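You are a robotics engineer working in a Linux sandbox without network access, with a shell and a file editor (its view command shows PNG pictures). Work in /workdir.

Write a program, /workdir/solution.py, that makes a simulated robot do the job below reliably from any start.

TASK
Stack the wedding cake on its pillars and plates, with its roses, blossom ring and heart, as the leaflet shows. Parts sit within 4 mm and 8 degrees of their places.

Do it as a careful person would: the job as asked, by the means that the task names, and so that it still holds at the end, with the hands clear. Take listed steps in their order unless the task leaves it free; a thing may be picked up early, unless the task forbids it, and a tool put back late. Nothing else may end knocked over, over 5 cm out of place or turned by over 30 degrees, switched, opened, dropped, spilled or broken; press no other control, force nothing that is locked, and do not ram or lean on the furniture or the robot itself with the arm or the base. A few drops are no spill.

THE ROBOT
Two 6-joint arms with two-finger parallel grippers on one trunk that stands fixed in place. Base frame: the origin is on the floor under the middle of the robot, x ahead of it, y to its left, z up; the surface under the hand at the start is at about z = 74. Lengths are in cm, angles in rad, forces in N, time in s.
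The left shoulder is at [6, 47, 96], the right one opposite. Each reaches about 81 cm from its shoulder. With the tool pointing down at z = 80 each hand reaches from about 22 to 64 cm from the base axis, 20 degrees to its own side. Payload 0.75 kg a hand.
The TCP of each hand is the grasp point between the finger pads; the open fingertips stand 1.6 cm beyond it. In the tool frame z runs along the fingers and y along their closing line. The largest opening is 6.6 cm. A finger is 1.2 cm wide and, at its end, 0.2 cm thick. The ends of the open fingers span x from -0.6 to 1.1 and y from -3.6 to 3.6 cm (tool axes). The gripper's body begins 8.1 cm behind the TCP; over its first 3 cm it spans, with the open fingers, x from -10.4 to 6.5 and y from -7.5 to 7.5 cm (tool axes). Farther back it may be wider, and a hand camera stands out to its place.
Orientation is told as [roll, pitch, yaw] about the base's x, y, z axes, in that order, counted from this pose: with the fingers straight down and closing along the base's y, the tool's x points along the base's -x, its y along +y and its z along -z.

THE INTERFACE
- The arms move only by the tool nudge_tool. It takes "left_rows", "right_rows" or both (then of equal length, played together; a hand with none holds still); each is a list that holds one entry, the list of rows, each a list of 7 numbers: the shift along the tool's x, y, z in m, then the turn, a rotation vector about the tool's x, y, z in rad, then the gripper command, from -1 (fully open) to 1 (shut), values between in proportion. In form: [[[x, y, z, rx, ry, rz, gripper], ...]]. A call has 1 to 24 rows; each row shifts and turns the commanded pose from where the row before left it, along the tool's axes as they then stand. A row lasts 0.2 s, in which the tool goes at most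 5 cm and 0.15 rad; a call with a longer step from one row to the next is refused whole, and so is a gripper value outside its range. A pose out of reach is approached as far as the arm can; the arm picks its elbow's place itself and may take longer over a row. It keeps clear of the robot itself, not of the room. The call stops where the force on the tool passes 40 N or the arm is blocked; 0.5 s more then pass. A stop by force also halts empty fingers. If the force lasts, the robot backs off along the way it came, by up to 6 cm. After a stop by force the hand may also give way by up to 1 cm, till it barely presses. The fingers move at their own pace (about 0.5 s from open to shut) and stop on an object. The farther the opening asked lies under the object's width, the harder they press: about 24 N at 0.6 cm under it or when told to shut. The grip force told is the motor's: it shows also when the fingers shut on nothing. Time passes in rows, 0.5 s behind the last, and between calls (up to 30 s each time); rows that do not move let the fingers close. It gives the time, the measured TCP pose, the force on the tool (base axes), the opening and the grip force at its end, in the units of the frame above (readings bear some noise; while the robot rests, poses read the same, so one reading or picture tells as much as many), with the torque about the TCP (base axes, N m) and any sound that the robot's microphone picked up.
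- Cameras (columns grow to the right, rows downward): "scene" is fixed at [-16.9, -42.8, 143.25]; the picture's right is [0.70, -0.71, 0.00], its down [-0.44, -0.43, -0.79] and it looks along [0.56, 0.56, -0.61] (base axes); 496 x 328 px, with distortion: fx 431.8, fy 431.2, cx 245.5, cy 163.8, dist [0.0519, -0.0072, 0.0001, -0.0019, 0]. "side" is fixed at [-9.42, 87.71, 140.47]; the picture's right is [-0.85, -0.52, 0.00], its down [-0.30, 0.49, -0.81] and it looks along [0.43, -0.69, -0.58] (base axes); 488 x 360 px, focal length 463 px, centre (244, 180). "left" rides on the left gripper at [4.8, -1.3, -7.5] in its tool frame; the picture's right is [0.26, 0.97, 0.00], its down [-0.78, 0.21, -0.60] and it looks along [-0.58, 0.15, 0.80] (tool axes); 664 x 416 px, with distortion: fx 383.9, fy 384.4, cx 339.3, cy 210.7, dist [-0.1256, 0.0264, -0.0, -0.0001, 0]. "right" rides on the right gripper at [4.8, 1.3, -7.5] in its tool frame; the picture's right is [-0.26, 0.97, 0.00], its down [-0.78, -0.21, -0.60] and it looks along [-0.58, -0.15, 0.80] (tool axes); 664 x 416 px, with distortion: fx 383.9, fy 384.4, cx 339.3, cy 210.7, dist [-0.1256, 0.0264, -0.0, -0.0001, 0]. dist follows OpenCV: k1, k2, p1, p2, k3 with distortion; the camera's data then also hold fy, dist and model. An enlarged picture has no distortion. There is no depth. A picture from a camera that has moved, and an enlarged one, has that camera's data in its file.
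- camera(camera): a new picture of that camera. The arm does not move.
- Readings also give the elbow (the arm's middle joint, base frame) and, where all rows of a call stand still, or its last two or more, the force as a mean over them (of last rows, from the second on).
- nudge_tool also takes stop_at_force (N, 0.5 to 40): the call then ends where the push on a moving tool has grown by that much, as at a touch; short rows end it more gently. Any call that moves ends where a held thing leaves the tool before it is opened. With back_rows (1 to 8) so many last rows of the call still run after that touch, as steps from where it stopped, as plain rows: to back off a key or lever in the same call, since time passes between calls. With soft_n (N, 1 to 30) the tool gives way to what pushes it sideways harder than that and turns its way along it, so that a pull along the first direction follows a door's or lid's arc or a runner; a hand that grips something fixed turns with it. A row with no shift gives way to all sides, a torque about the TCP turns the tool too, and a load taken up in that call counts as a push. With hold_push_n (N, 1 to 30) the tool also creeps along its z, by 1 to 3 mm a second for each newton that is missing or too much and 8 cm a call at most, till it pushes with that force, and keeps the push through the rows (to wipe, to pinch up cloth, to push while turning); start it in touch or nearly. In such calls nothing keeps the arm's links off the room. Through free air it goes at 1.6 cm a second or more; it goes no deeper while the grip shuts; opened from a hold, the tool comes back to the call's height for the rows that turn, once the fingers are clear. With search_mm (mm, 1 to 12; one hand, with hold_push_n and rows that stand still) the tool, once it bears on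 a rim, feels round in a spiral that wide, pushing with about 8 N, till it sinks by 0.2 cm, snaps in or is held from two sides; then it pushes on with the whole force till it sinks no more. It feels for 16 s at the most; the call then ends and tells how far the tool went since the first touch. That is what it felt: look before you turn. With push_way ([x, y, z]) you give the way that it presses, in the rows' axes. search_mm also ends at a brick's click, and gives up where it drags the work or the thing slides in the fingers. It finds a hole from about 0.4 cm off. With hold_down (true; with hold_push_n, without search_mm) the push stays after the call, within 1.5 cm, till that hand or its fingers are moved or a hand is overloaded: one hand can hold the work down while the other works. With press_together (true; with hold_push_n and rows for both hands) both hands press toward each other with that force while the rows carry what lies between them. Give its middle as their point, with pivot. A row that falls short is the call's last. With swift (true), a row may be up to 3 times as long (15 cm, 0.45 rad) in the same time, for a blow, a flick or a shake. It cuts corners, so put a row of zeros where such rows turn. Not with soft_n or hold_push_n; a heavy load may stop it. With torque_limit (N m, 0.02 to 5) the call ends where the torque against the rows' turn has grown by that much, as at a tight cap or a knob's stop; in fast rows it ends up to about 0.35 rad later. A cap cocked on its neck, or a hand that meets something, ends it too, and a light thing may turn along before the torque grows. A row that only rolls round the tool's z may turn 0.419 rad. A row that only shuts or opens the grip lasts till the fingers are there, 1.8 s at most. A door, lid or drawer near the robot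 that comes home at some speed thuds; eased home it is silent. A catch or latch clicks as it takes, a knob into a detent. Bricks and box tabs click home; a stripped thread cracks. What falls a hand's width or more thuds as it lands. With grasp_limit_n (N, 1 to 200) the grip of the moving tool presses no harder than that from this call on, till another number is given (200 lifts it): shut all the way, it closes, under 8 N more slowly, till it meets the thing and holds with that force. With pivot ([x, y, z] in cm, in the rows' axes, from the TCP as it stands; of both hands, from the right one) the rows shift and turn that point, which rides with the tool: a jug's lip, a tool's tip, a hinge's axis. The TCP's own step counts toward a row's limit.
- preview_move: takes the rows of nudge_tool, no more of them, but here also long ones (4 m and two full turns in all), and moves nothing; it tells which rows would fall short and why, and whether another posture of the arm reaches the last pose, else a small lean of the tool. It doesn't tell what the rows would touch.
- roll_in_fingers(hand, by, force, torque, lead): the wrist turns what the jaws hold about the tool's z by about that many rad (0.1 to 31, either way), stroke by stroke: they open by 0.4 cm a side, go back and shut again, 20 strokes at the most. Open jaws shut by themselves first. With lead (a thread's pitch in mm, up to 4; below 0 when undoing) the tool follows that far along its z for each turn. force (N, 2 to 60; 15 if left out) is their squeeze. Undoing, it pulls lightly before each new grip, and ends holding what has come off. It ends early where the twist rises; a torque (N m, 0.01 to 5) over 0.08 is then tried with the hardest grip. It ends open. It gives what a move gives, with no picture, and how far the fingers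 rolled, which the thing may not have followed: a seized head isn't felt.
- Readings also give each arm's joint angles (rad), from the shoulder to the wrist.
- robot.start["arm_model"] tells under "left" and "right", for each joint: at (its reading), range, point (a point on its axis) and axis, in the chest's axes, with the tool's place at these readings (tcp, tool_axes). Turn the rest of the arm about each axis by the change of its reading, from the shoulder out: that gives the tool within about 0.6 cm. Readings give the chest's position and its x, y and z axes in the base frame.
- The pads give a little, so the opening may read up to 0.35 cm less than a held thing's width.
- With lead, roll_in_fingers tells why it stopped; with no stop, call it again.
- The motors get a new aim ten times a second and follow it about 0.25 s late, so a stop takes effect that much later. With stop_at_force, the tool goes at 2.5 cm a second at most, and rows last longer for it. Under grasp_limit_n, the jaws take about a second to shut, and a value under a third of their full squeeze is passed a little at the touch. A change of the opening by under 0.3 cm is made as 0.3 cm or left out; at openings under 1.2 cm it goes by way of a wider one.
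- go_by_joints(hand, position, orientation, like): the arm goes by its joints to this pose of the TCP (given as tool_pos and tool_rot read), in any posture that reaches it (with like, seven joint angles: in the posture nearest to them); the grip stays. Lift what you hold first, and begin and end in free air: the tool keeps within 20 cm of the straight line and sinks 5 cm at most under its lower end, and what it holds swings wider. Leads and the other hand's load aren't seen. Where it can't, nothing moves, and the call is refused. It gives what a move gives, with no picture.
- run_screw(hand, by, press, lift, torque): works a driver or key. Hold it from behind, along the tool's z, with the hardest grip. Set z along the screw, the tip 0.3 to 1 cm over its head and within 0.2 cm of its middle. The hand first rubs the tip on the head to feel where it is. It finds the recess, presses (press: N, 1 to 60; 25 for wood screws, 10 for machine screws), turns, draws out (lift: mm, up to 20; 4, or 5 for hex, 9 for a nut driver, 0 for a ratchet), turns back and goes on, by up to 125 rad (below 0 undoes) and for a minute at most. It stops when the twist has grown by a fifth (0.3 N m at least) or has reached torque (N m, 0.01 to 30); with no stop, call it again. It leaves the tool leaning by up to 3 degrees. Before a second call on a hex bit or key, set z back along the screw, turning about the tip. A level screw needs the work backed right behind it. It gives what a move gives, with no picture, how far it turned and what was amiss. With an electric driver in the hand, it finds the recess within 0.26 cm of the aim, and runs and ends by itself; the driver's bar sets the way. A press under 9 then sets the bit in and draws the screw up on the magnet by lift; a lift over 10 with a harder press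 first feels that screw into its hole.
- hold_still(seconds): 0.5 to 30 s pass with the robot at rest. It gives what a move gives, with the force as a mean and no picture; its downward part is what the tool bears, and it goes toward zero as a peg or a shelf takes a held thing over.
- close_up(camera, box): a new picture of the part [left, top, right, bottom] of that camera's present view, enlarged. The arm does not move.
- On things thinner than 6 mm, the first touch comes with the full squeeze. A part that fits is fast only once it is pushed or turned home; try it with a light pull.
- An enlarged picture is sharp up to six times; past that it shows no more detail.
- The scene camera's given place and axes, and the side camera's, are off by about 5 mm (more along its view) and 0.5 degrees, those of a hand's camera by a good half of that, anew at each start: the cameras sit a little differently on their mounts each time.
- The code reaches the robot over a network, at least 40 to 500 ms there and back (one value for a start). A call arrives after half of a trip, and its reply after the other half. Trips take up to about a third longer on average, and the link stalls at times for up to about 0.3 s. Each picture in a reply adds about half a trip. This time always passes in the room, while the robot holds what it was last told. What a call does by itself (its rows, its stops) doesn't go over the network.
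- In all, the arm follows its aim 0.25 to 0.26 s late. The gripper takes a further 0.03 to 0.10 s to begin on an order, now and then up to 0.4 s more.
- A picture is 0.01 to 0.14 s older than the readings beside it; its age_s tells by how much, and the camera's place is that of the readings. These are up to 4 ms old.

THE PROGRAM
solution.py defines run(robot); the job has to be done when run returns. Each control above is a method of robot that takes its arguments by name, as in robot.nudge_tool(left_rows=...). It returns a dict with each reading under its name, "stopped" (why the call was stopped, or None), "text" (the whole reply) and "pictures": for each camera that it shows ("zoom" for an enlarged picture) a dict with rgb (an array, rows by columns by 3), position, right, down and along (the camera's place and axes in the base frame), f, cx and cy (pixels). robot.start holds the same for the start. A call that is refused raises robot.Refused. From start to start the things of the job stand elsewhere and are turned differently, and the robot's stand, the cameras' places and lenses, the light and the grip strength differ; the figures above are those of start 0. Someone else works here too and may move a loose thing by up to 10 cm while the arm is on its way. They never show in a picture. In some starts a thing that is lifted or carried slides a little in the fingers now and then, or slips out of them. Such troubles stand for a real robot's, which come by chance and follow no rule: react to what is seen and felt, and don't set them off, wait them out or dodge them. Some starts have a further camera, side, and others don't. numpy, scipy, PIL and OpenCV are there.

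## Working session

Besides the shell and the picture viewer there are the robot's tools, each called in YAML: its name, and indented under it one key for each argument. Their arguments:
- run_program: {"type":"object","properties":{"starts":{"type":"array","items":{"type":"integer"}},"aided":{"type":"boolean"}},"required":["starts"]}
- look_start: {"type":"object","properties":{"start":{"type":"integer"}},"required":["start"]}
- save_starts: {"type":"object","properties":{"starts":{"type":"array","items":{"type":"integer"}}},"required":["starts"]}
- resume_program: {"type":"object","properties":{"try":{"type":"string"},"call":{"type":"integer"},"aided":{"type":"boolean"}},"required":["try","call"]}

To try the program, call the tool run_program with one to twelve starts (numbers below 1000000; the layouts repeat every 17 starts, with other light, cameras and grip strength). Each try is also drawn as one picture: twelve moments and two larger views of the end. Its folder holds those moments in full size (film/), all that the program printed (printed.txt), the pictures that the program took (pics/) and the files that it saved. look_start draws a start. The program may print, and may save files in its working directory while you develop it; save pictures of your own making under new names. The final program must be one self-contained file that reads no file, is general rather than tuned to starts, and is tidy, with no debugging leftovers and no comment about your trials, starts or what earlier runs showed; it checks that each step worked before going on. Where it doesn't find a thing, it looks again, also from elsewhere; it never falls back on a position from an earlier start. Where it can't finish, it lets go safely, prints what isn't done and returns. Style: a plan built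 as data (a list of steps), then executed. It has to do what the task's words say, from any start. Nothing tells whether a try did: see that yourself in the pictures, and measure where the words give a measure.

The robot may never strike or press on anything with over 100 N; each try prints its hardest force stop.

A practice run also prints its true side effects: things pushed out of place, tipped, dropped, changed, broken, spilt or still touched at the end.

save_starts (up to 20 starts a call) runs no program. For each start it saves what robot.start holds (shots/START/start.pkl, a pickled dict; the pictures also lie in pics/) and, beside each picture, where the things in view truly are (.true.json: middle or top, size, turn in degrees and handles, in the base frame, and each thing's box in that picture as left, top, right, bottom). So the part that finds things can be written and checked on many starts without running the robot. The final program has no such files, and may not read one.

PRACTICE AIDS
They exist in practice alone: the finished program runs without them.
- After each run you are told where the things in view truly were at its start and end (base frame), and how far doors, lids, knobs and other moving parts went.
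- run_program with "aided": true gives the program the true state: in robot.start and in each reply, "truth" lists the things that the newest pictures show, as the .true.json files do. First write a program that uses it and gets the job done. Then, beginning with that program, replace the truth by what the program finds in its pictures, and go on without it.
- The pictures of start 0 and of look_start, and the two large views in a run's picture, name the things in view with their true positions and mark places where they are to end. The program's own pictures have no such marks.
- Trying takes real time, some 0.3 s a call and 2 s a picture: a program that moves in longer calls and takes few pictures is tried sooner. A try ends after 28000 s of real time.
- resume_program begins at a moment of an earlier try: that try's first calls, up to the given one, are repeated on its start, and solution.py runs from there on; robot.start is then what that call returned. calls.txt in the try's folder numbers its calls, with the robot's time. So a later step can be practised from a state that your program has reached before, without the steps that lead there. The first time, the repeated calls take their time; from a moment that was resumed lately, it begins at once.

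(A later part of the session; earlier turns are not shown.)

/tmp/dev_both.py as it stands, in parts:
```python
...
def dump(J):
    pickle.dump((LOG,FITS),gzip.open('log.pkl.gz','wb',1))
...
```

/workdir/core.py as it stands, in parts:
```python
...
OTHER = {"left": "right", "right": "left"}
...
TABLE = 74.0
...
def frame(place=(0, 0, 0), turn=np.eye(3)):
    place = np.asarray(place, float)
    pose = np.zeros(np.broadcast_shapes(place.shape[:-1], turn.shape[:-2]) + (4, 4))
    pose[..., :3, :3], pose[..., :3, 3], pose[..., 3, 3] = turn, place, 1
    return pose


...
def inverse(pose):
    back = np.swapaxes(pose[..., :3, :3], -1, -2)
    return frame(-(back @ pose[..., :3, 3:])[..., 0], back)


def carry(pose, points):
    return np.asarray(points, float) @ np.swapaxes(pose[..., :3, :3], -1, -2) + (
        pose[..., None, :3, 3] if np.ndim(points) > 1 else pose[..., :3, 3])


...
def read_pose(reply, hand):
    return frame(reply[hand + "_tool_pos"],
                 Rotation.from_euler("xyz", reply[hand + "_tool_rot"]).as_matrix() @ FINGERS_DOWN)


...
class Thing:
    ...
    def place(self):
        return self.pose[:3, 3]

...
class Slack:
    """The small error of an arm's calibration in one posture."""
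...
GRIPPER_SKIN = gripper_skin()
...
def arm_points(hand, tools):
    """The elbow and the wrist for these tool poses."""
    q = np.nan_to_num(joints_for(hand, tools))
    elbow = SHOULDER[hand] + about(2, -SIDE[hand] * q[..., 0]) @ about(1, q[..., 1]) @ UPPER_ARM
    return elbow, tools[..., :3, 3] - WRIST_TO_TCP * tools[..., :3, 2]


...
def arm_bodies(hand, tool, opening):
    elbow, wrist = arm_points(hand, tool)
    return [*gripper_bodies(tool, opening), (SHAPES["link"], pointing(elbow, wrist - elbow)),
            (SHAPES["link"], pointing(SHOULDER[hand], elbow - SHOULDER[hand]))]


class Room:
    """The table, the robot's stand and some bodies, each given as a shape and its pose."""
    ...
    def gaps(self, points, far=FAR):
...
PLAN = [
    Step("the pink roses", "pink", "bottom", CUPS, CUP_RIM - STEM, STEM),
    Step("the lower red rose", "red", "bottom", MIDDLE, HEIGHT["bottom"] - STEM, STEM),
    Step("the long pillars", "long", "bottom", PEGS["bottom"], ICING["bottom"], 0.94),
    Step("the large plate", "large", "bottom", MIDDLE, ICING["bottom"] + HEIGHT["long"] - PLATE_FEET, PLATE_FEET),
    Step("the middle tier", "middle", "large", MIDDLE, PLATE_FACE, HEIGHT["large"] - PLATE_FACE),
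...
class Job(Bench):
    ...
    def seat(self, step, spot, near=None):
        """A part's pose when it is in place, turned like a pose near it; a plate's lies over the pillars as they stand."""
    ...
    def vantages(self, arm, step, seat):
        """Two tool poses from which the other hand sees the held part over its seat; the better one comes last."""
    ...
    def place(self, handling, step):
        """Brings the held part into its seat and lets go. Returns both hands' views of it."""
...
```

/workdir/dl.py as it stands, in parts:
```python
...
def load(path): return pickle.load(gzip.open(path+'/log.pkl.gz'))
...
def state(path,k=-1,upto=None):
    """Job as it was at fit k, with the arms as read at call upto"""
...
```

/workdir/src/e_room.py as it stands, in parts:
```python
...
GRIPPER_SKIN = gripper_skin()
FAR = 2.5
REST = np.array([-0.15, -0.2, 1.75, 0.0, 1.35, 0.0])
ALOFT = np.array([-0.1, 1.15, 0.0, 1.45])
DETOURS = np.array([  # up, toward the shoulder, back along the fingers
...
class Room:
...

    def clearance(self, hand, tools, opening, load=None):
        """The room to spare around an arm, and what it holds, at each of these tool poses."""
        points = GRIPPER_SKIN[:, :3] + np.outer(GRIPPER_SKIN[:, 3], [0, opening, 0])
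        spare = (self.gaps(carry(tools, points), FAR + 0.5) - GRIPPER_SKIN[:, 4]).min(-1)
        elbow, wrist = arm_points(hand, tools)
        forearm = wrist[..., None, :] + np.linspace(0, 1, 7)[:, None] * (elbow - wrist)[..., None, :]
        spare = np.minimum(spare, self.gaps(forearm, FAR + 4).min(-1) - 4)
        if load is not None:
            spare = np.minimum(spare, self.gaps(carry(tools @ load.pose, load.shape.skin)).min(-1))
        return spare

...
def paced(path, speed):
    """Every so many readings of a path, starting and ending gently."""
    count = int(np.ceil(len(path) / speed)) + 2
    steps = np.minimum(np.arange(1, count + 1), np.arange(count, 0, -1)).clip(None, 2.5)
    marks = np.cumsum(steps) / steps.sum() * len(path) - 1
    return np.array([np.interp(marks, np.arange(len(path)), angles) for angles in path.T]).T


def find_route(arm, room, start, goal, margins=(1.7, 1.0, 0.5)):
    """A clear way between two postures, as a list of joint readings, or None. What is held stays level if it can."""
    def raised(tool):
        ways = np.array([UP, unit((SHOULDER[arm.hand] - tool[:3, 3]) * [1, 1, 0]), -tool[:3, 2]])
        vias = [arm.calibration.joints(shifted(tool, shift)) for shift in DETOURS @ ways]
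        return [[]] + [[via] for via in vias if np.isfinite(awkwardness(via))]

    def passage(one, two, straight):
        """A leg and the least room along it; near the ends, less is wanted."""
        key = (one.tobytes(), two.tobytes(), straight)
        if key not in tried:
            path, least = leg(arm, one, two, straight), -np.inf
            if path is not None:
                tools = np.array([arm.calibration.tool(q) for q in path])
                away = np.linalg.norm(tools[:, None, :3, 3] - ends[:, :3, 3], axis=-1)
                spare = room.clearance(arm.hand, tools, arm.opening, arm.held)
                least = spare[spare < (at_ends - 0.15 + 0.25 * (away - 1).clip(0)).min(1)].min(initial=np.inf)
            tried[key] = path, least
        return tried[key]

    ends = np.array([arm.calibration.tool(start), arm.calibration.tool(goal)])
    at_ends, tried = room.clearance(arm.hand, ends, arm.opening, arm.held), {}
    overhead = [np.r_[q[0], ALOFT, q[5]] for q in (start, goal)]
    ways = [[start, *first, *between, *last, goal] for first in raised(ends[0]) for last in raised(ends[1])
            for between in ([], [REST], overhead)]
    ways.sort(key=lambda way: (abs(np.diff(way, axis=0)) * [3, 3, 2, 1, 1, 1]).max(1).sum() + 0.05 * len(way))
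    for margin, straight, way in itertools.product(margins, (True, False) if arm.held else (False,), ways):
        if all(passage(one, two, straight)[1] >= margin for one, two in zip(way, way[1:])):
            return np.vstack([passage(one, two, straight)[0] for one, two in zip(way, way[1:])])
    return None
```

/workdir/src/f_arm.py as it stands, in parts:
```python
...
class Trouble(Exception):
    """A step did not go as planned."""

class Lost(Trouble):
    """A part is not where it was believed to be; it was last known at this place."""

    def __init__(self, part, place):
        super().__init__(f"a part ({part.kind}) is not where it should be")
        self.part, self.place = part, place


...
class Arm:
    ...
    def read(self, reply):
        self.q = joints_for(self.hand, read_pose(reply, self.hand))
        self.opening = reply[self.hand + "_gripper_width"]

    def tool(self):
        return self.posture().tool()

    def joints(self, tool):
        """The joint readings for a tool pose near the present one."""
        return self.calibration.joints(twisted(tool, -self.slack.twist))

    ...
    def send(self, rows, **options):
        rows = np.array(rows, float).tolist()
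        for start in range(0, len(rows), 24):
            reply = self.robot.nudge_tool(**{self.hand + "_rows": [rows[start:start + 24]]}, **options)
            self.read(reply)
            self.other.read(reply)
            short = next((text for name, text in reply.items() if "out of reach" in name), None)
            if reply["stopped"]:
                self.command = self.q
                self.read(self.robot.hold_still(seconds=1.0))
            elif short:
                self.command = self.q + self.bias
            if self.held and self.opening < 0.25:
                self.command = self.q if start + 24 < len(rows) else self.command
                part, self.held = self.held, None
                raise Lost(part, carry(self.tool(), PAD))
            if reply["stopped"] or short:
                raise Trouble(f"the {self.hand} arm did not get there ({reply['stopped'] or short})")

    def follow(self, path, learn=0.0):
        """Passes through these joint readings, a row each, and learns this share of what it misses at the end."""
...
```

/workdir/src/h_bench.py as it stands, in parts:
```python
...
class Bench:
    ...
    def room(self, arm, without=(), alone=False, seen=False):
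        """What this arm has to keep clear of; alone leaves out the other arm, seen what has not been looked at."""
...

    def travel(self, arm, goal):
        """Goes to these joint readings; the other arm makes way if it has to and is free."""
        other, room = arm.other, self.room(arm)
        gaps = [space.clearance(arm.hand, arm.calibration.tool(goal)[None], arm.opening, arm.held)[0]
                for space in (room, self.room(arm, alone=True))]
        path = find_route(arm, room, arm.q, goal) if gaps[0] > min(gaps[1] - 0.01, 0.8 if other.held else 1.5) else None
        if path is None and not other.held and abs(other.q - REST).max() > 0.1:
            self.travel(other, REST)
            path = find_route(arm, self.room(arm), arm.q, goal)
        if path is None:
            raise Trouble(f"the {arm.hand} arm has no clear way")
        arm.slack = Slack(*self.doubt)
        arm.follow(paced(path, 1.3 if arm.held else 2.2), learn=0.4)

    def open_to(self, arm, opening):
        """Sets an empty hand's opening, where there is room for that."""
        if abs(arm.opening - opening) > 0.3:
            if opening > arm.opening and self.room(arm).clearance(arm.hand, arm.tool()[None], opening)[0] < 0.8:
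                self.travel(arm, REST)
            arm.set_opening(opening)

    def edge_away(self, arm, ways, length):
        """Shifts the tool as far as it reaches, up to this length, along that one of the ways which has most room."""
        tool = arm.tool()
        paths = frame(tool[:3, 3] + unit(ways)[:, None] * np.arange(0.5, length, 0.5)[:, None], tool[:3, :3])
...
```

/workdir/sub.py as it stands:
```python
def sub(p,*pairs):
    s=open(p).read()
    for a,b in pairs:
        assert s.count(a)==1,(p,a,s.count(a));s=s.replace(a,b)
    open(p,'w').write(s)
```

```bash
cd /workdir && cat > t69.py <<'E'
from dl import *
import glob
def poses(T,rows):
    out=[T]
    for row in rows[::-1]:
        T=T@inverse(frame(np.array(row[:3])*100,Rotation.from_rotvec(row[3:6]).as_matrix()));out.append(T)
    return np.array(out[::-1])
R=[]
for path in sorted(glob.glob('runs/02[0-9]_*')):
    if not os.path.exists(path+'/log.pkl.gz'): continue
    L=load(path)[0];prev=L[0][2]
    for i,(n,k,r) in enumerate(L):
        if n!='nudge_tool': continue
        h='left' if 'left_rows' in k else 'right';o=OTHER[h];rows=k[h+'_rows'][0]
        short=next((t for nm,t in r.items() if 'out of reach' in nm),None)
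        T=poses(read_pose(r,h),rows) if not(short or r['stopped']) else read_pose(r,h)[None]
        O=read_pose(r,o)
        if np.linalg.norm(T[:,:3,3]-O[:3,3],axis=1).min()>55 and not short: continue
        B=arm_bodies(o,O,r[o+'_gripper_width'])
        P=GRIPPER_SKIN[:,:3]+np.outer(GRIPPER_SKIN[:,3],[0,r[h+'_gripper_width'],0]);fing=GRIPPER_SKIN[:,3]!=0
        e,w=arm_points(h,T);F=w[:,None]+np.linspace(0,1,7)[:,None]*(e-w)[:,None]
        res=[]
        for bod in (B[:1],B[1:3],B[3:4],B[4:]):
            ro=Room(bod);ro.bodies=ro.bodies[1:]
            def g(p): return ro.gaps(p+[0,0,0],8)
            pts=carry(T,P);G=np.minimum(8,np.where(pts[...,2]-TABLE<=g(pts)+1e-3,8,g(pts)))
            res+=[G[:,fing].min(),G[:,~fing].min(),g(F).min()-3.2]
        R.append((path,i,h,short,np.array(res)))
pickle.dump(R,open('/tmp/R.pkl','wb'))
names=[a+'>'+b for b in ('hand','fing','fore','upper') for a in ('fing','hand','fore')]
A=np.array([r[4] for r in R]);ok=np.array([r[3] is None for r in R])
for j,n in enumerate(names):
    print(n,np.sort(A[ok,j])[:14])
for r in R:
    if r[3]: print(r[0],r[1],r[2],r[3][:60],r[4])
E
time python t69.py
```

```text
fing>hand [0.57 0.57 0.75 0.77 0.84 0.85 0.93 0.95 0.98 1.03 1.05 1.05 1.07 1.08]
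hand>hand [0.37 0.5  0.54 0.79 0.79 0.87 0.89 0.93 0.96 0.98 1.01 1.02 1.05 1.05]
fore>hand [0.81 1.26 1.36 1.36 1.38 1.42 1.58 1.6  1.68 1.74 1.78 1.83 1.84 1.98]
fing>fing [0.04 0.07 0.1  0.2  0.23 0.23 0.25 0.25 0.28 0.3  0.34 0.35 0.35 0.37]
hand>fing [0.74 0.79 0.79 0.9  0.91 0.99 1.09 1.11 1.11 1.18 1.23 1.24 1.24 1.26]
fore>fing [0.25 0.39 0.46 0.99 1.06 1.08 1.09 1.11 1.13 1.19 1.21 1.21 1.21 1.22]
fing>fore [0.73 1.13 1.22 1.42 1.54 1.55 1.68 1.71 1.77 1.85 1.91 2.06 2.06 2.16]
hand>fore [0.99 1.29 1.35 1.62 1.7  1.75 1.77 1.78 1.79 1.84 1.85 1.88 1.92 1.92]
fore>fore [1.3  3.53 3.54 3.62 3.71 3.73 3.77 3.94 4.14 4.25 4.8  4.8  4.8  4.8 ]
fing>upper [8. 8. 8. 8. 8. 8. 8. 8. 8. 8. 8. 8. 8. 8.]
hand>upper [8. 8. 8. 8. 8. 8. 8. 8. 8. 8. 8. 8. 8. 8.]
fore>upper [4.8 4.8 4.8 4.8 4.8 4.8 4.8 4.8 4.8 4.8 4.8 4.8 4.8 4.8]
runs/020_start29 585 left row 1 (row 1: the arm would meet the robot's body; short by  [8.  8.  4.8 8.  8.  4.8 8.  8.  4.8 8.  8.  4.8]
runs/020_start29 620 left row 2 (row 2: the arm would meet the robot's body; short by  [8.  8.  4.8 8.  8.  4.8 8.  8.  4.8 8.  8.  4.8]
runs/020_start29 655 left row 2 (row 2: the arm would meet the robot's body; short by  [8.  8.  4.8 8.  8.  4.8 8.  8.  4.8 8.  8.  4.8]
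runs/020_start29 684 left row 1 (row 1: the arm would meet the robot's body; short by  [8.  8.  4.8 8.  8.  4.8 8.  8.  4.8 8.  8.  4.8]
runs/020_start29 685 left row 1 (row 1: the arm would meet the robot's body; short by  [8.  8.  4.8 8.  8.  4.8 8.  8.  4.8 8.  8.  4.8]
runs/020_start29 686 left row 1 (row 1: the arm would meet the robot's body; short by  [8.  8.  4.8 8.  8.  4.8 8.  8.  4.8 8.  8.  4.8]
runs/020_start29 689 left row 5 (row 5: the arm would meet the robot's body; short by  [8.  8.  4.8 8.  8.  4.8 8.  8.  4.8 8.  8.  4.8]
runs/020_start29 717 left row 11 (row 11: the arm would meet the robot's body; short b [8.  8.  4.8 8.  8.  4.8 8.  8.  4.8 8.  8.  4.8]
runs/020_start29 718 left row 1 (row 1: the arm would meet the robot's body; short by  [8.  8.  4.8 8.  8.  4.8 8.  8.  4.8 8.  8.  4.8]
runs/020_start29 719 left row 1 (row 1: the arm would meet the robot's body; short by  [8.  8.  4.8 8.  8.  4.8 8.  8.  4.8 8.  8.  4.8]
runs/020_start29 720 left row 1 (row 1: the arm would meet the robot's body; short by  [8.  8.  4.8 8.  8.  4.8 8.  8.  4.8 8.  8.  4.8]
runs/020_start29 721 left row 1 (row 1: the arm would meet the robot's body; short by  [8.  8.  4.8 8.  8.  4.8 8.  8.  4.8 8.  8.  4.8]
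runs/020_start29 722 left row 1 (row 1: the arm would meet the robot's body; short by  [8.  8.  4.8 8.  8.  4.8 8.  8.  4.8 8.  8.  4.8]
runs/020_start29 723 left row 1 (row 1: the arm would meet the robot's body; short by  [8.  8.  4.8 8.  8.  4.8 8.  8.  4.8 8.  8.  4.8]
runs/020_start29 724 left row 23 (row 23: the arm would meet the robot's body; short b [8.  8.  4.8 8.  8.  4.8 8.  8.  4.8 8.  8.  4.8]
runs/020_start29 725 left row 3 (row 3: the arm would meet the robot's body; short by  [8.  8.  4.8 8.  8.  4.8 8.  8.  4.8 8.  8.  4.8]
runs/020_start29 739 left row 2 (row 2: the arm can't take that pose from this posture [8.  8.  4.8 8.  8.  4.8 8.  8.  4.8 8.  8.  4.8]
runs/020_start29 745 left row 1 (row 1: joint 6 at its end (1 is at the shoulder); sho [8.  8.  4.8 8.  8.  4.8 8.  8.  4.8 8.  8.  4.8]
runs/020_start29 746 left row 12 (row 12: joint 6 at its end (1 is at the shoulder); s [8.  8.  4.8 8.  8.  4.8 8.  8.  4.8 8.  8.  4.8]
runs/020_start29 748 left row 22 (row 22: joint 2 at its end (1 is at the shoulder); s [8.  8.  4.8 8.  8.  4.8 8.  8.  4.8 8.  8.  4.8]
runs/020_start29 749 left row 1 (row 1: joint 2 at its end (1 is at the shoulder); sho [8.  8.  4.8 8.  8.  4.8 8.  8.  4.8 8.  8.  4.8]
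runs/022_start46 723 left row 2 (row 2: the arm would meet the robot's body; short by  [8.  8.  4.8 8.  8.  4.8 8.  8.  4.8 8.  8.  4.8]
runs/023_start34 430 left row 2 (row 2: the arm would meet the other arm; short by 0.8 [8.   3.62 1.96 8.   4.93 4.8  8.   8.   4.8  8.   8.   4.8 ]
runs/023_start37 1838 right row 1 (row 1: the arm is stretched; short by 1.0 cm and 0.03 [6.34 4.51 4.8  7.64 8.   4.8  8.   7.42 4.8  8.   8.   4.8 ]
runs/023_start46 1046 left row 2 (row 2: the arm would meet the robot's body; short by  [8.  8.  4.8 8.  8.  4.8 8.  8.  4.8 8.  8.  4.8]
runs/026_start63 491 right row 7 (row 7: the arm would meet the other arm; short by 2.0 [4.93 5.06 4.8  7.81 8.   4.8  1.41 6.86 4.8  8.   8.   4.8 ]
runs/026_start63 492 right row 1 (row 1: the arm would meet the other arm; short by 2.8 [4.96 5.04 4.8  7.93 8.   4.8  1.45 6.93 4.8  8.   8.   4.8 ]
runs/026_start63 493 right row 1 (row 1: the arm would meet the other arm; short by 2.9 [5.   4.96 4.8  8.   8.   4.8  1.47 6.94 4.8  8.   8.   4.8 ]
runs/026_start63 494 right row 1 (row 1: the arm would meet the other arm; short by 3.0 [4.98 4.94 4.8  8.   8.   4.8  1.39 6.99 4.8  8.   8.   4.8 ]
runs/026_start63 495 right row 1 (row 1: the arm would meet the other arm; short by 2.9 [5.01 4.92 4.8  8.   8.   4.8  1.34 7.01 4.8  8.   8.   4.8 ]
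runs/026_start63 496 right row 1 (row 1: the arm would meet the other arm; short by 3.0 [4.96 4.91 4.8  8.   8.   4.8  1.23 7.03 4.8  8.   8.   4.8 ]
runs/026_start63 497 right row 1 (row 1: the arm would meet the other arm; short by 3.0 [4.94 4.87 4.8  8.   8.   4.8  1.2  7.04 4.8  8.   8.   4.8 ]
runs/026_start63 498 right row 1 (row 1: the arm would meet the other arm; short by 3.0 [4.94 4.87 4.8  8.   8.   4.8  1.23 7.08 4.8  8.   8.   4.8 ]
runs/026_start63 499 right row 1 (row 1: the arm would meet the other arm; short by 2.9 [4.91 4.84 4.8  8.   8.   4.8  1.26 7.1  4.8  8.   8.   4.8 ]
runs/026_start63 500 right row 1 (row 1: the arm would meet the other arm; short by 3.1 [4.83 4.92 4.8  8.   8.   4.8  1.24 7.09 4.8  8.   8.   4.8 ]
runs/026_start63 501 right row 1 (row 1: the arm would meet the other arm; short by 3.1 [4.83 4.99 4.8  8.   8.   4.8  1.28 7.13 4.8  8.   8.   4.8 ]
runs/026_start63 502 right row 1 (row 1: the arm would meet the other arm; short by 3.1 [4.81 5.05 4.8  8.   8.   4.8  1.29 7.15 4.8  8.   8.   4.8 ]
runs/026_start63 503 right row 1 (row 1: the arm would meet the other arm; short by 3.0 [4.76 5.1  4.8  8.   8.   4.8  1.23 7.14 4.8  8.   8.   4.8 ]
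runs/026_start63 504 right row 1 (row 1: the arm would meet the other arm; short by 3.2 [4.73 5.15 4.8  8.   8.   4.8  1.18 7.16 4.8  8.   8.   4.8 ]
runs/026_start63 505 right row 1 (row 1: the arm would meet the other arm; short by 3.1 [4.73 5.2  4.8  8.   8.   4.8  1.13 7.16 4.8  8.   8.   4.8 ]
runs/026_start63 506 right row 1 (row 1: the arm would meet the other arm; short by 3.0 [4.71 5.25 4.8  8.   8.   4.8  1.08 7.17 4.8  8.   8.   4.8 ]
real	1m12.987s
user	1m12.989s
sys	0m0.159s
```

```bash
cd /workdir && cat src/i_grasp.py; cat dev_job.py; cat dev_prev.py | head -60
```

```text
# ---------------------------------------------------------------- the plan, and the choice of arm and grasp

AROUND = 24
SYMMETRY = {"large": 4, "small": 4, "middle": 4, "top": 4, "heart": 2}


@dataclass(eq=False)
class Step:
    """Parts of one kind go to these spots of their support, at this height, and sink in by this depth."""
    name: str
    kind: str
    support: str
    spots: np.ndarray
    height: float
    depth: float
    any_turn: bool = False

    @property
    def order(self):
        """In how many turns about its axis a part may sit."""
        return AROUND if self.any_turn else SYMMETRY.get(self.kind, AROUND)


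MIDDLE = np.zeros((1, 2))
PLAN = [
    Step("the pink roses", "pink", "bottom", CUPS, CUP_RIM - STEM, STEM),
    Step("the lower red rose", "red", "bottom", MIDDLE, HEIGHT["bottom"] - STEM, STEM),
    Step("the long pillars", "long", "bottom", PEGS["bottom"], ICING["bottom"], 0.94),
    Step("the large plate", "large", "bottom", MIDDLE, ICING["bottom"] + HEIGHT["long"] - PLATE_FEET, PLATE_FEET),
    Step("the middle tier", "middle", "large", MIDDLE, PLATE_FACE, HEIGHT["large"] - PLATE_FACE),
    Step("the upper red rose", "red", "middle", MIDDLE, HEIGHT["middle"] - STEM, STEM),
    Step("the short pillars", "short", "middle", PEGS["middle"], ICING["middle"], 0.94),
    Step("the small plate", "small", "middle", MIDDLE, ICING["middle"] + HEIGHT["short"] - PLATE_FEET, PLATE_FEET),
    Step("the top tier", "top", "small", MIDDLE, PLATE_FACE, HEIGHT["small"] - PLATE_FACE),
    Step("the blossom ring", "ring", "top", MIDDLE, ICING["top"], HEIGHT["top"] - ICING["top"]),
    Step("the heart", "heart", "top", MIDDLE, HEIGHT["top"] - STEM, STEM),
]

HOLDS = {  # the pads' height on the part, its width there, the first and every how many directions serve, a cost
    "pink": [(2.3, 2.65, 0, 1, 0)], "red": [(2.6, 3.1, 0, 1, 0)],
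    "long": [(5.0, 1.8, 0, 1, 0), (3.8, 1.8, 0, 1, 0.3)], "short": [(3.4, 1.8, 0, 1, 0), (2.6, 1.8, 0, 1, 0.3)],
    "large": [(2.2, 1.42, 0, 6, 0)], "small": [(2.2, 1.42, 0, 6, 0)],
    "middle": [(HEIGHT["middle"] - 0.85, 1.58, 0, 1, 0)], "top": [(HEIGHT["top"] - 0.85, 1.58, 0, 1, 0)],
    "ring": [(0.72, 3.76, 0, 1, 0)], "heart": [(3.3, 0.58, 0, 12, 0), (4.0, 3.95, 6, 12, 0.6), (1.35, 1.34, 0, 1, 2)]}
TILTS = np.radians([0, 15, 30, 42, 54, 66, 78, 90, 120, 150])
STABLE_LEANS = {"pink": [56, 110], "red": [56, 110], "heart": [95], "long": [0, 90], "short": [0, 90]}
STAND_OFF, HOVER = 4.0, 1.5


@dataclass
class Handling:
    """Which arm takes a part, at which tool pose in the part's frame, and to which spot."""
    arm: Arm
    part: Thing
    grasp: np.ndarray
    width: float
    gap: float
    spot: int
    aim: np.ndarray  # the tool pose that is being worked toward


def grasps(kind):
    """Tool poses in a part's frame, their costs and whether the part's sides suit, by hold, tilt, roll and direction."""
    hold, tilt, roll, direction = np.meshgrid(range(len(HOLDS[kind])), TILTS, (0, np.pi), range(AROUND), indexing="ij")
    height, _, first, every, cost = np.moveaxis(np.array(HOLDS[kind])[hold], -1, 0)
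    turn = tool_turn(direction * 2 * np.pi / AROUND, tilt, roll)
    cost = np.where((tilt > 0) | (roll == 0), cost + 0.7 * (tilt - 0.55) ** 2 + 0.2 * roll, np.inf)
    return frame(height[..., None] * UP - turn @ PAD, turn), cost, direction % every == first


def working_costs(arm, room, tools, opening, rise, costs, care=1.0):
    """Adds what it costs an arm to come to these tool poses along its fingers and to rise from them."""
    stages = [tools, tools @ frame([0, 0, -STAND_OFF]), shifted(tools, rise * UP), tools @ frame([0, 0, -1.5])]
    costs = costs + np.mean([awkwardness(arm.calibration.joints(stage), care) for stage in stages], 0)
    for tool in arm.shunned:
        costs += np.exp(-(((tools - tool) * [1.3, 1.3, 1.3, 0.25]) ** 2).sum((-1, -2)))
    for stage in stages:
        free = np.isfinite(costs)
        if free.any():
            spare = room.clearance(arm.hand, stage[free], opening)
            costs[free] += np.where(spare > 0.04, 1.5 * ramp(spare, 0.7, 0) ** 2, np.inf)
    return costs


def hold_costs(arm, room, kind, pose, gap, rise, any_turn=False, care=1.0):
    """What each grasp costs at a part's pose, with the jaws this much wider than the part."""
    tools, costs, suits = grasps(kind)
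    costs = np.where(suits | any_turn, costs, np.inf)
    return np.array([working_costs(arm, room, pose @ tools[k], hold[1] + gap, rise, costs[k] / 2, care)
                     for k, hold in enumerate(HOLDS[kind])])


def seat_costs(arm, room, step, seat):
    """What each grasp costs at a seat, with the part turned in the best of the ways in which it may sit."""
    costs = hold_costs(arm, room, step.kind, seat, 0.9, step.depth + HOVER, step.any_turn)
    if step.kind == "heart":  # by its collar it can be moved, but not set in
        costs[-1] = np.inf
    costs = costs.reshape(*costs.shape[:-1], step.order, -1).min(-2)
    if step.kind == "top":  # its square hole is not seen before it is lifted
        costs[:] = costs.max(-1, keepdims=True)
    return np.tile(costs, step.order)


def grazing(kind, pose, care=1.0):
    """The pose by which a part's grasps are tried; the fingertips may touch down beside a lying heart, or at need."""
    return shifted(pose, 0.6 * ((kind == "heart" and lean_of(pose) > 1.2) + 1 - care) * UP)


def same_poses(part):
    """The poses in which a part's model fills the same room, with a round part's y level."""
    if part.kind in SYMMETRY:
        poses = [part.pose]
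    else:
        poses = [pointing(part.place, part.pose[:3, 2])]
    if part.kind in ("long", "short"):
        poses.append(pointing(carry(part.pose, HEIGHT[part.kind] * UP), -part.pose[:3, 2]))
    elif part.kind == "heart":
        poses.append(part.pose @ standing((0, 0, 0), np.pi))
    return [pose for pose in poses if pose[2, 2] > -0.6] or poses


def choose_handling(bench, step, parts, seats, care):
    """Pairs parts with seats (given by spot) so that all is easiest, and gives the pair to do first, or None.

    Without seats it gives the easiest way to pick up one of the parts.
    """
    options = {}
    for arm in bench.arms.values():
        room, clear = bench.room(arm, alone=True), bench.room(arm, without=parts, alone=True)
        places = {spot: seat_costs(arm, clear, step, seat) for spot, seat in seats.items()} or {None: 0.0}
        spare_reach = 0.03 * np.linalg.norm(bench.cake.place - SHOULDER[arm.hand]) * (len(parts) > len(seats) > 0)
        for index, part in enumerate(parts):
            for pose, gap in itertools.product(same_poses(part), (1.6, 0.9)):
                picks = hold_costs(arm, room, step.kind, grazing(step.kind, pose, care), gap, 3.0, care=care)
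                picks += 1.6 - gap - spare_reach
                for spot, place in places.items():
                    total = picks + place
                    best = np.unravel_index(total.argmin(), total.shape)
                    if total[best] < options.get((index, spot), [np.inf])[0]:
                        grasp, width = grasps(step.kind)[0][best], HOLDS[step.kind][best[0]][1]
                        handling = Handling(arm, part, grasp, width, gap, spot, pose @ grasp)
                        options[index, spot] = total[best], 2 * picks[best] - total[best], handling, pose
    spots = list(seats) or [None]
    table = [[options.get((index, spot), [50])[0] for spot in spots] for index in range(len(parts))]
    pairs = [(index, spots[column]) for index, column in zip(*linear_sum_assignment(table))]
    feasible = [options[pair] for pair in pairs if pair in options]
    if not feasible:
        return None
    *_, handling, pose = min(feasible, key=lambda option: option[1])
    handling.part.pose = pose
    return handling


def onward_test(bench, step, seats):
    """A function that tells for resting poses of a part whether a hand could take it from there to one of the seats."""
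    def test(poses):
        onward = np.zeros(len(poses), bool)
        for arm, room, holds, width in ways:
            tools = np.array([grazing(step.kind, pose) for pose in poses])[:, None] @ holds
            tried = (tools[..., 2, 2] < -0.5) & (abs(tools[..., 2, 1]) < 0.3) & ~onward[:, None]
            if tried.any():
                costs = working_costs(arm, room, tools[tried], width + 1.6, 3.0, np.zeros(tried.sum()))
                onward[tried.nonzero()[0][costs < 2.0]] = True
        return onward

    ways = []
    for arm in bench.arms.values():
        room, (tools, _, suits) = bench.room(arm, alone=True), grasps(step.kind)
        usable = suits & np.isfinite([seat_costs(arm, room, step, seat) for seat in seats]).any(0)
        ways += [(arm, room, tools[k][usable[k]], hold[1]) for k, hold in enumerate(HOLDS[step.kind])]
    return test


def parking(bench, arm, onward):
    """A tool pose that lays the held part on a free spot, if it can be, on one from which it can go on; or None."""
    def laid(spins):
        rests = np.array([turn for spin in spins for turn in turns(STABLE_LEANS.get(part.kind, [0]), 12, spin=spin)])
        feet = np.c_[(rests @ part.shape.centre)[:, :2], (part.shape.corners @ rests[:, 2].T).min(0)]
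        return frame(thinned(spots, 80)[:, None] - feet, rests).reshape(-1, 4, 4)

    def test(some):
        extra = working_costs(arm, room, tools[some], arm.opening + 1.0, 4.0, np.zeros(len(some)))
        free = np.isfinite(extra)
        if free.any():
            extra[free] += 3 * ~onward(settled[some][free])
        return extra

    part, room, floor = arm.held, bench.room(arm, alone=True), floor_under(bench.things)
    spots = bench.centre[:2] + np.mgrid[-22:14:2.0, -46:47:2.0].reshape(2, -1).T
    radius = np.linalg.norm(part.shape.corners[:, :2], axis=1).max() if part.kind in LARGE else part.shape.radius
    around = spots[:, None] + np.vstack([circle(share * (radius + 1), 12, share) for share in (0.2, 0.65, 1)])
    heights = floor(around[:, :24].reshape(-1, 2)).reshape(len(spots), -1)
    free = (np.ptp(heights, axis=1) < 0.1) & (heights[:, 0] < TRAY_TOP + 0.1)
    free &= spots[:, 0] > bench.edge + (radius if part.kind in LARGE else radius + 2.5)
    free &= room.gaps(np.dstack([around, np.tile(heights[:, :1] + 0.6, 36)])).min(1) > 0.55
    spots, order = np.c_[spots, heights[:, 0] + 0.2][free], 4 if part.kind in LARGE else 12
    poses = laid(np.pi / 2 + np.arange(order) * 2 * np.pi / order)
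    settled = laid([np.pi / 2] * order) if part.kind == "heart" else poses  # it falls flat
    tools = poses @ inverse(part.pose)
    costs = awkwardness(arm.calibration.joints(tools)) + 0.03 * abs(poses[:, 1, 3]) - poses[:, 2, 2] + tools[:, 2, 2]
    best = first_fit(costs + 0.6 * abs(poses[:, 2, 0]) * (part.kind == "heart"), test, most=1200)
    return None if best is None else tools[best]


# ---- dev
import pickle,time,resource,traceback,copy,gzip
LOG=[];FITS=[];np.set_printoptions(precision=2,suppress=True,linewidth=200);NOTE=open('notes.txt','w')
def note(*a): print(len(LOG),*a,file=NOTE,flush=True)
def slim(r):
    r={a:b for a,b in r.items() if a!='text'}
    if r.get('pictures'): r['pictures']={c:{a:(b if a!='rgb' else b.shape) for a,b in p.items()} for c,p in r['pictures'].items()}
    return r
class Rec:
    def __init__(s,robot): s._r=robot;s.start=robot.start;s.Refused=robot.Refused;LOG.append(('start',{},slim(robot.start)))
    def __getattr__(s,n):
        def f(**k):
            r=getattr(s._r,n)(**k);LOG.append((n,k,slim(r)))
            if r.get('stopped') or r.get('heard'): note('STOP',r.get('stopped'),r.get('heard'))
            return r
        return f
import sys,types
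_m=sys.modules['core']=types.ModuleType('core')
for _c in(Thing,View,Slack,Posture,Calibration): _c.__module__='core';setattr(_m,_c.__name__,_c)
Thing.__getstate__=lambda s:{k:(v if k!='seat' or v is None else (v[0].name,v[1])) for k,v in s.__dict__.items() if k!='shape'}
View.__getstate__=lambda s:{k:v for k,v in s.__dict__.items() if k!='image'}
_vi=View.__init__
def vi(s,*a): _vi(s,*a);s.call=len(LOG)-1
View.__init__=vi
_fit=fit;WORK=[0]
def fit(views,things,scene=(),loose=(),**k):
    if WORK[0] and not k.get('steady'): FITS.append((len(LOG),pickle.dumps((views,things,scene,loose,k))))
    _fit(views,things,scene,loose,**k)
    if WORK[0] and not k.get('steady'): note('   fit#%d'%(len(FITS)-1),len(views),' '.join('%s %.2f/%d'%(t.kind[:3],t.score,t.seen) for t in things if t.seen>3 and(t is things[-1] or t.kind not in('long','short'))),'moved',things[-1].error()*[10,10,10,57,57,57],'slack',views[-1].postures[views[-1].hand].slack.twist*[10,10,10,57,57,57])
def wrap(cls,name,before=None,after=None):
    g=getattr(cls,name)
    def f(s,*a,**k):
        if before: before(s,*a,**k)
        n=len(LOG);r=g(s,*a,**k)
        if after: after(s,r,len(LOG)-n,*a,**k)
        return r
    setattr(cls,name,f)
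MM=[10,10,10,57,57,57]
wrap(Arm,'glide',after=lambda s,r,n,tool,**k:note('     glide',twist_between(s.tool(),tool)*MM))
wrap(Arm,'settle',after=lambda s,r,n,tool,p,*a,**k:note('     settle',n,(carry(s.tool(),p)-carry(tool,p))*10))
wrap(Arm,'set_opening',after=lambda s,r,n,o,*a:o==0 and note('  shut',round(s.opening,2)))
wrap(Job,'pick',before=lambda s,h:note('PICK',h.part.kind,h.arm.hand,h.part.place,'lean %.0f'%np.degrees(lean_of(h.part.pose)),'tilt %.0f'%np.degrees(np.arccos(min(1,-h.grasp[2,2]))),'up'*bool(h.grasp[2,0]>0.01),'spot',h.spot,'gap',h.gap))
wrap(Job,'observe',after=lambda s,r,n,h,st,*a:note('   observe %.2f'%h.part.score,twist_between(r[1],h.arm.tool()@h.part.pose)*MM))
def _rg(s,v,p): s._p=p.pose
wrap(Job,'regain',before=_rg,after=lambda s,r,n,v,p:note('  regain %.2f'%p.score,'slid',(carry(p.pose@inverse(s._p),PAD)-PAD)*10,twist_between(s._p,p.pose)[3:]*57))
wrap(Job,'line_up',after=lambda s,r,n,*a:r or note('  NOT LINED UP'))
wrap(Job,'lower',after=lambda s,r,n,*a:r or note('  JAM'))
def _rc(s,st,l):
    note('TROUBLE',l,*((l.place,'held' if l.part.holder else '') if isinstance(l,Lost) else ()),[f.name for f in traceback.extract_tb(l.__traceback__) if f.name!='f']);print('TROUBLE',len(LOG),str(l)[:60]);dump(s);isinstance(l,Trouble) or note(''.join(traceback.format_exception(l)))
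wrap(Job,'recover',before=_rc,after=lambda s,r,n,st,l:note('FOUND',[(t.kind,t.place,round(lean_of(t.pose)*57)) for t in s.things[-2:]],'missing',s.missing()))
wrap(Job,'forget_all',before=lambda s:len(LOG)>1 and (note('RESURVEY',sys.exc_info()[1]),print('RESURVEY',sys.exc_info()[1])))
wrap(Job,'find_stack',before=lambda s,a:note('STACK MOVED?',s.cake.place),after=lambda s,r,n,a:note('STACK AT',s.cake.place,yaw_of(s.cake.pose)*57))
wrap(Job,'look_everywhere',before=lambda s:note('EVERYWHERE'))
wrap(Job,'back_out',after=lambda s,r,n,a:n and note('BACKED OUT',a.hand))
wrap(Job,'set_down',before=lambda s,a:note('SET DOWN'))
def _sv(J,r,n):
    WORK[0]=1;note('SURVEY missing',J.missing(),J.cake.place,yaw_of(J.cake.pose)*57,'edge',J.edge);pickle.dump((J.things,{h:(a.calibration,a.balance) for h,a in J.arms.items()}),open('survey.pkl','wb'))
wrap(Job,'survey',after=_sv)
JOB=[];wrap(Job,'__init__',after=lambda s,*a:JOB.append(s))
wrap(Job,'sits',after=lambda s,r,n,st,sp,p:note('  CHECK',r,'%.2f'%p.score,twist_between(s.seat(st,sp,p.pose),p.pose)*MM))
wrap(Job,'look_afar',before=lambda s:s.missing() and note('AFAR'))
wrap(Job,'look_on_cake',before=lambda s,st:note('ON CAKE'))
def dump(J):
    pickle.dump((LOG,FITS),gzip.open('log.pkl.gz','wb',1))
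_run=run
def run(robot):
    t=time.time()
    try: _run(Rec(robot))
    except Exception as e: print(traceback.format_exc()[-500:]);note('EXC',traceback.format_exc())
    finally:
        J=JOB[-1];dump(J);print('stacked',len(J.stacked())-1,round(time.time()-t),'s cpu',round(time.process_time()),'MB',resource.getrusage(0).ru_maxrss//1000,'pics',[n for n,_,_ in LOG].count('close_up'))


# ---- dev
import pickle
def run(robot):
    B=Bench(robot);rng=np.random.default_rng(1);room=Room([]);out=[]
    for hand in HANDS:
        arm=B.arms[hand];n=0
        while n<(450 if hand=='left' else 150):
            r,a=rng.uniform(13,30),rng.uniform(-1.3,1.3);z=rng.uniform(76,84) if rng.random()<0.6 else rng.uniform(84,105)
            tool=frame([*(SHOULDER[hand][:2]+r*np.array([np.cos(a),np.sin(a)])),z],tool_turn(rng.uniform(0,6.28),rng.uniform(0,1.0),rng.choice([0,np.pi,0,np.pi,rng.uniform(0,6.28)])))
            q=joints_for(hand,tool)
            if not np.isfinite(awkwardness(q)): continue
            c=room.clearance(hand,tool[None],3.0)[0]
            if c<0.04 or (c>2.4 and q[2]<2.35 and rng.random()<0.8): continue
            q0=arm.q;via=np.r_[q[0],-0.2,1.75,0,1.35,q[5]*0.5];via2=np.r_[q[0],q[1]-0.1,q[2]-0.35,q[3],q[4]+0.3,q[5]]
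            path=[chain(hand,x)[0] for x in (q0,(q0+via)/2,via,(via+via2)/2,via2,(via2+q)/2,q)];rows=[]
            for p0,p1 in zip(path,path[1:]):
                m=inverse(p0)@p1;rows.append([*(m[:3,3]/100),*Rotation.from_matrix(m[:3,:3]).as_rotvec(),0.1])
            try: rep=robot.preview_move(**{hand+'_rows':[np.array(rows).tolist()]})
            except robot.Refused as e: print(e);n+=1;continue
            if n<3: print(rep['text'])
            out.append((hand,tool,q,c,rep['text']));n+=1
    pickle.dump(out,open('prev.pkl','wb'))
```

```bash
cd /workdir && cat sub.py mk.sh && cat > /tmp/e.py <<'E'
from sub import sub
sub('src/e_room.py',
('''    def clearance(self, hand, tools, opening, load=None):
        """The room to spare around an arm, and what it holds, at each of these tool poses."""''',
'''    def clearance(self, hand, tools, opening, load=None, far=FAR):
        """The room to spare around an arm, and what it holds, at each of these tool poses."""'''),
('''(self.gaps(carry(tools, points), FAR + 0.5) -''','''(self.gaps(carry(tools, points), far + 0.5) -'''),
('''self.gaps(forearm, FAR + 4)''','''self.gaps(forearm, far + 4)'''),
('''self.gaps(carry(tools @ load.pose, load.shape.skin)).min(-1))''','''self.gaps(carry(tools @ load.pose, load.shape.skin), far).min(-1))'''),
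('''def find_route(arm, room, start, goal, margins=(1.7, 1.0, 0.5)):''','''def find_route(arm, room, start, goal, margins=MARGINS[0]):'''),
('''                spare = room.clearance(arm.hand, tools, arm.opening, arm.held)
''','''                spare = room.clearance(arm.hand, tools, arm.opening, arm.held, far)
'''),
('''    ends = np.array([arm.calibration.tool(start), arm.calibration.tool(goal)])
    at_ends, tried = room.clearance(arm.hand, ends, arm.opening, arm.held), {}
''','''    ends, far = np.array([arm.calibration.tool(start), arm.calibration.tool(goal)]), max(FAR, margins[0] + 0.1)
    at_ends, tried = room.clearance(arm.hand, ends, arm.opening, arm.held, far), {}
'''),
('''FAR = 2.5
''','''FAR = 2.5
MARGINS = (1.7, 1.0, 0.5), (4.5, 3.5, 2.5), (7.0, 5.5)  # for a route, and for wider ones where the robot balks at it
'''))
sub('src/f_arm.py',
('''class Lost(Trouble):''','''class Balked(Trouble):
    """The robot cut a move short, as it does to keep clear of itself."""


class Lost(Trouble):'''),
('''            if reply["stopped"] or short:
                raise Trouble(f"the {self.hand} arm did not get there ({reply['stopped'] or short})")
''','''            if reply["stopped"]:
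                raise Trouble(f"the {self.hand} arm was stopped ({reply['stopped']})")
            if short:
                raise Balked(f"the {self.hand} arm fell short ({short})")
'''))
sub('src/h_bench.py',
('''    def travel(self, arm, goal):
        """Goes to these joint readings; the other arm makes way if it has to and is free."""
''','''    def route(self, arm, goal, margins):
        """A clear way to these joint readings; the other arm makes way if it has to and is free."""
'''),
('''        path = find_route(arm, room, arm.q, goal) if gaps[0] > min(gaps[1] - 0.01, 0.8 if other.held else 1.5) else None
''','''        free = gaps[0] > min(gaps[1] - 0.01, 0.8 if other.held else 1.5)
        path = find_route(arm, room, arm.q, goal, margins) if free else None
'''),
('''            path = find_route(arm, self.room(arm), arm.q, goal)
        if path is None:
            raise Trouble(f"the {arm.hand} arm has no clear way")
        arm.slack = Slack(*self.doubt)
        arm.follow(paced(path, 1.3 if arm.held else 2.2), learn=0.4)
''','''            path = find_route(arm, self.room(arm), arm.q, goal)
        if path is None:
            raise Trouble(f"the {arm.hand} arm has no clear way")
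        return path

    def travel(self, arm, goal):
        """Goes to these joint readings. Where the robot balks, the arm goes back a little and takes a wider way."""
        for margins in MARGINS:
            start, path = arm.q, self.route(arm, goal, margins)
            arm.slack = Slack(*self.doubt)
            with suppress(Balked):
                return arm.follow(paced(path, 1.3 if arm.held else 2.2), learn=0.4)
            reached = np.linalg.norm(path - arm.q, axis=1).argmin()
            arm.follow(paced(np.vstack([start, path[:reached]])[:-11:-1], 1.3))
        raise Trouble(f"the robot does not let its {arm.hand} arm pass")
'''))
E
PYTHONPATH=$PYTHONPATH:. python /tmp/e.py && sh mk.sh dev_job.py && cat > t70.py <<'E'
from dl import *
path='runs/026_start63'
J=state(path,-1,490);L=load(path)[0]
l,r=J.arms['left'],J.arms['right']
print(l.held, [ (t.kind,t.holder) for t in J.things if t.kind=='short'])
part=[t for t in J.things if t.kind=='short' and not t.seat and np.linalg.norm(t.place[:2]-[38.15,4.28])<1.5][0]
for n,_,rr in L[:486]:
    if 'left_tool_pos' in rr: l.read(rr)
T=l.tool();T[2,3]-=2.9;part.pose=inverse(T)@part.pose;part.holder='left';l.held=part
l.read(L[489][2])
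step=PLAN[6];seat=J.seat(step,1,l.tool()@part.pose)
r.read(L[487][2]);V=J.vantages(l,step,seat);print([v[:3,3] for v in V])
r.read(L[489][2]);goal=r.calibration.joints(V[-1]);room=J.room(r)
def show(p):
    if p is None: print(None);return
    T=np.array([r.calibration.tool(q) for q in p]);print(len(p),T[::4,:3,3].round().tolist(),room.clearance('right',T,6.6,None,8)[::2])
p=find_route(r,room,r.q,goal);show(p);start=r.q
r.read(L[491][2]);k=np.linalg.norm(p-r.q,axis=1).argmin();back=np.vstack([start,p[:k]])[:-11:-1];r.q=back[-1];print(k,r.tool()[:3,3])
for m in MARGINS:
    t=time.time();show(find_route(r,room,r.q,goal,m));show(find_route(r,room,r.q,REST,m));print(time.time()-t)
E
python t70.py
```

```text
def sub(p,*pairs):
    s=open(p).read()
    for a,b in pairs:
        assert s.count(a)==1,(p,a,s.count(a));s=s.replace(a,b)
    open(p,'w').write(s)
cat src/*.py > core.py
cat core.py "$@" > solution.py
None [('short', None), ('short', None), ('short', None), ('short', None)]
[array([22.13, 17.2 , 93.62]), array([36.1 , 14.11, 94.37])]
72 [[21.0, 17.0, 95.0], [21.0, 16.0, 101.0], [21.0, 15.0, 107.0], [21.0, 14.0, 112.0], [21.0, 12.0, 109.0], [22.0, 11.0, 103.0], [22.0, 10.0, 98.0], [21.0, 8.0, 94.0], [21.0, 7.0, 91.0], [20.0, 7.0, 90.0], [19.0, 6.0, 89.0], [20.0, 7.0, 90.0], [21.0, 7.0, 91.0], [24.0, 8.0, 92.0], [28.0, 7.0, 94.0], [33.0, 7.0, 95.0], [39.0, 5.0, 96.0], [38.0, 10.0, 95.0]] [4.63 4.16 4.19 3.18 2.82 2.14 1.83 1.9  2.31 2.55 2.83 2.49 2.46 3.   2.72 2.75 3.52 4.18 3.16 4.54 4.56 4.76 4.58 4.33 4.01 3.99 4.29 4.15 4.23 4.14 3.66 3.22 3.28 2.35 1.9  2.86]
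11 [21.37 16.84 96.85]
70 [[21.0, 16.0, 98.0], [20.0, 13.0, 103.0], [20.0, 10.0, 108.0], [21.0, 8.0, 105.0], [22.0, 6.0, 99.0], [22.0, 4.0, 95.0], [21.0, 3.0, 91.0], [20.0, 2.0, 89.0], [19.0, 2.0, 87.0], [18.0, 2.0, 87.0], [18.0, 3.0, 87.0], [19.0, 4.0, 88.0], [21.0, 6.0, 90.0], [25.0, 6.0, 92.0], [30.0, 7.0, 94.0], [35.0, 6.0, 95.0], [38.0, 8.0, 95.0], [37.0, 13.0, 95.0]] [4.67 4.77 5.04 4.7  4.64 4.98 4.79 5.45 5.75 5.78 5.77 6.26 5.84 4.66 3.72 2.98 2.5  2.1  1.93 2.02 2.37 2.94 3.71 4.64 4.39 4.01 3.77 3.64 3.59 3.34 3.08 3.28 2.35 1.9  2.86]
56 [[20.0, 16.0, 98.0], [17.0, 14.0, 102.0], [14.0, 12.0, 105.0], [23.0, 8.0, 106.0], [30.0, 3.0, 106.0], [36.0, -3.0, 106.0], [41.0, -9.0, 106.0], [44.0, -16.0, 106.0], [46.0, -23.0, 106.0], [47.0, -29.0, 106.0], [47.0, -35.0, 107.0], [46.0, -41.0, 107.0], [44.0, -46.0, 107.0], [42.0, -50.0, 108.0]] [5.11 6.73 7.17 7.72 8.   5.66 4.37 2.59 2.56 3.09 4.   6.24 8.   8.   8.   8.   8.   8.   8.   8.   8.   8.   8.   8.   8.   8.   8.   8.  ]
1.2854809761047363
102 [[21.0, 16.0, 97.0], [20.0, 12.0, 99.0], [19.0, 8.0, 100.0], [23.0, 3.0, 100.0], [30.0, -2.0, 101.0], [36.0, -7.0, 102.0], [40.0, -14.0, 102.0], [43.0, -20.0, 103.0], [45.0, -26.0, 103.0], [45.0, -32.0, 104.0], [45.0, -37.0, 104.0], [44.0, -42.0, 105.0], [43.0, -46.0, 106.0], [41.0, -50.0, 107.0], [41.0, -51.0, 107.0], [44.0, -44.0, 106.0], [46.0, -37.0, 105.0], [47.0, -30.0, 104.0], [48.0, -23.0, 103.0], [47.0, -17.0, 103.0], [46.0, -10.0, 102.0], [45.0, -5.0, 101.0], [43.0, 1.0, 100.0], [41.0, 6.0, 99.0], [39.0, 10.0, 97.0], [37.0, 13.0, 95.0]] [5.45 6.25 5.51 6.42 8.   8.   7.61 5.94 6.34 6.86 8.   8.   8.   8.   8.   8.   8.   8.   8.   8.   8.   8.   8.   8.   8.   8.   8.   8.   8.   8.   8.   8.   8.   8.   8.   8.   8.   8.   8.
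 8.   8.   6.98 6.75 6.28 6.53 6.99 7.35 5.4  4.63 3.8  2.95]
56 [[21.0, 16.0, 97.0], [20.0, 12.0, 99.0], [19.0, 8.0, 100.0], [23.0, 3.0, 100.0], [30.0, -2.0, 101.0], [36.0, -7.0, 102.0], [40.0, -14.0, 102.0], [43.0, -20.0, 103.0], [45.0, -26.0, 103.0], [45.0, -32.0, 104.0], [45.0, -37.0, 104.0], [44.0, -42.0, 105.0], [43.0, -46.0, 106.0], [41.0, -50.0, 107.0]] [5.45 6.25 5.51 6.42 8.   8.   7.61 5.94 6.34 6.86 8.   8.   8.   8.   8.   8.   8.   8.   8.   8.   8.   8.   8.   8.   8.   8.   8.   8.  ]
2.23840069770813
102 [[21.0, 16.0, 97.0], [20.0, 12.0, 99.0], [19.0, 8.0, 100.0], [23.0, 3.0, 100.0], [30.0, -2.0, 101.0], [36.0, -7.0, 102.0], [40.0, -14.0, 102.0], [43.0, -20.0, 103.0], [45.0, -26.0, 103.0], [45.0, -32.0, 104.0], [45.0, -37.0, 104.0], [44.0, -42.0, 105.0], [43.0, -46.0, 106.0], [41.0, -50.0, 107.0], [41.0, -51.0, 107.0], [44.0, -44.0, 106.0], [46.0, -37.0, 105.0], [47.0, -30.0, 104.0], [48.0, -23.0, 103.0], [47.0, -17.0, 103.0], [46.0, -10.0, 102.0], [45.0, -5.0, 101.0], [43.0, 1.0, 100.0], [41.0, 6.0, 99.0], [39.0, 10.0, 97.0], [37.0, 13.0, 95.0]] [5.45 6.25 5.51 6.42 8.   8.   7.61 5.94 6.34 6.86 8.   8.   8.   8.   8.   8.   8.   8.   8.   8.   8.   8.   8.   8.   8.   8.   8.   8.   8.   8.   8.   8.   8.   8.   8.   8.   8.   8.   8.
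 8.   8.   6.98 6.75 6.28 6.53 6.99 7.35 5.4  4.63 3.8  2.95]
82 [[20.0, 16.0, 98.0], [17.0, 14.0, 102.0], [14.0, 12.0, 105.0], [15.0, 8.0, 109.0], [14.0, 5.0, 113.0], [12.0, 1.0, 117.0], [9.0, -3.0, 122.0], [9.0, -6.0, 125.0], [15.0, -7.0, 125.0], [22.0, -9.0, 125.0], [28.0, -13.0, 125.0], [33.0, -17.0, 125.0], [38.0, -22.0, 125.0], [42.0, -27.0, 125.0], [44.0, -33.0, 125.0], [46.0, -40.0, 125.0], [47.0, -47.0, 125.0], [46.0, -53.0, 125.0], [45.0, -53.0, 120.0], [43.0, -53.0, 115.0], [41.0, -52.0, 109.0]] [5.11 6.73 7.17 7.72 8.   8.   7.89 8.   8.   8.   8.   8.   8.   8.   8.   8.   8.   8.   8.   8.   8.   8.   8.   8.   8.   8.   8.   8.   8.   8.   8.   8.   8.   8.   8.   8.   8.   8.   8.
 8.   8.  ]
2.422884702682495
```

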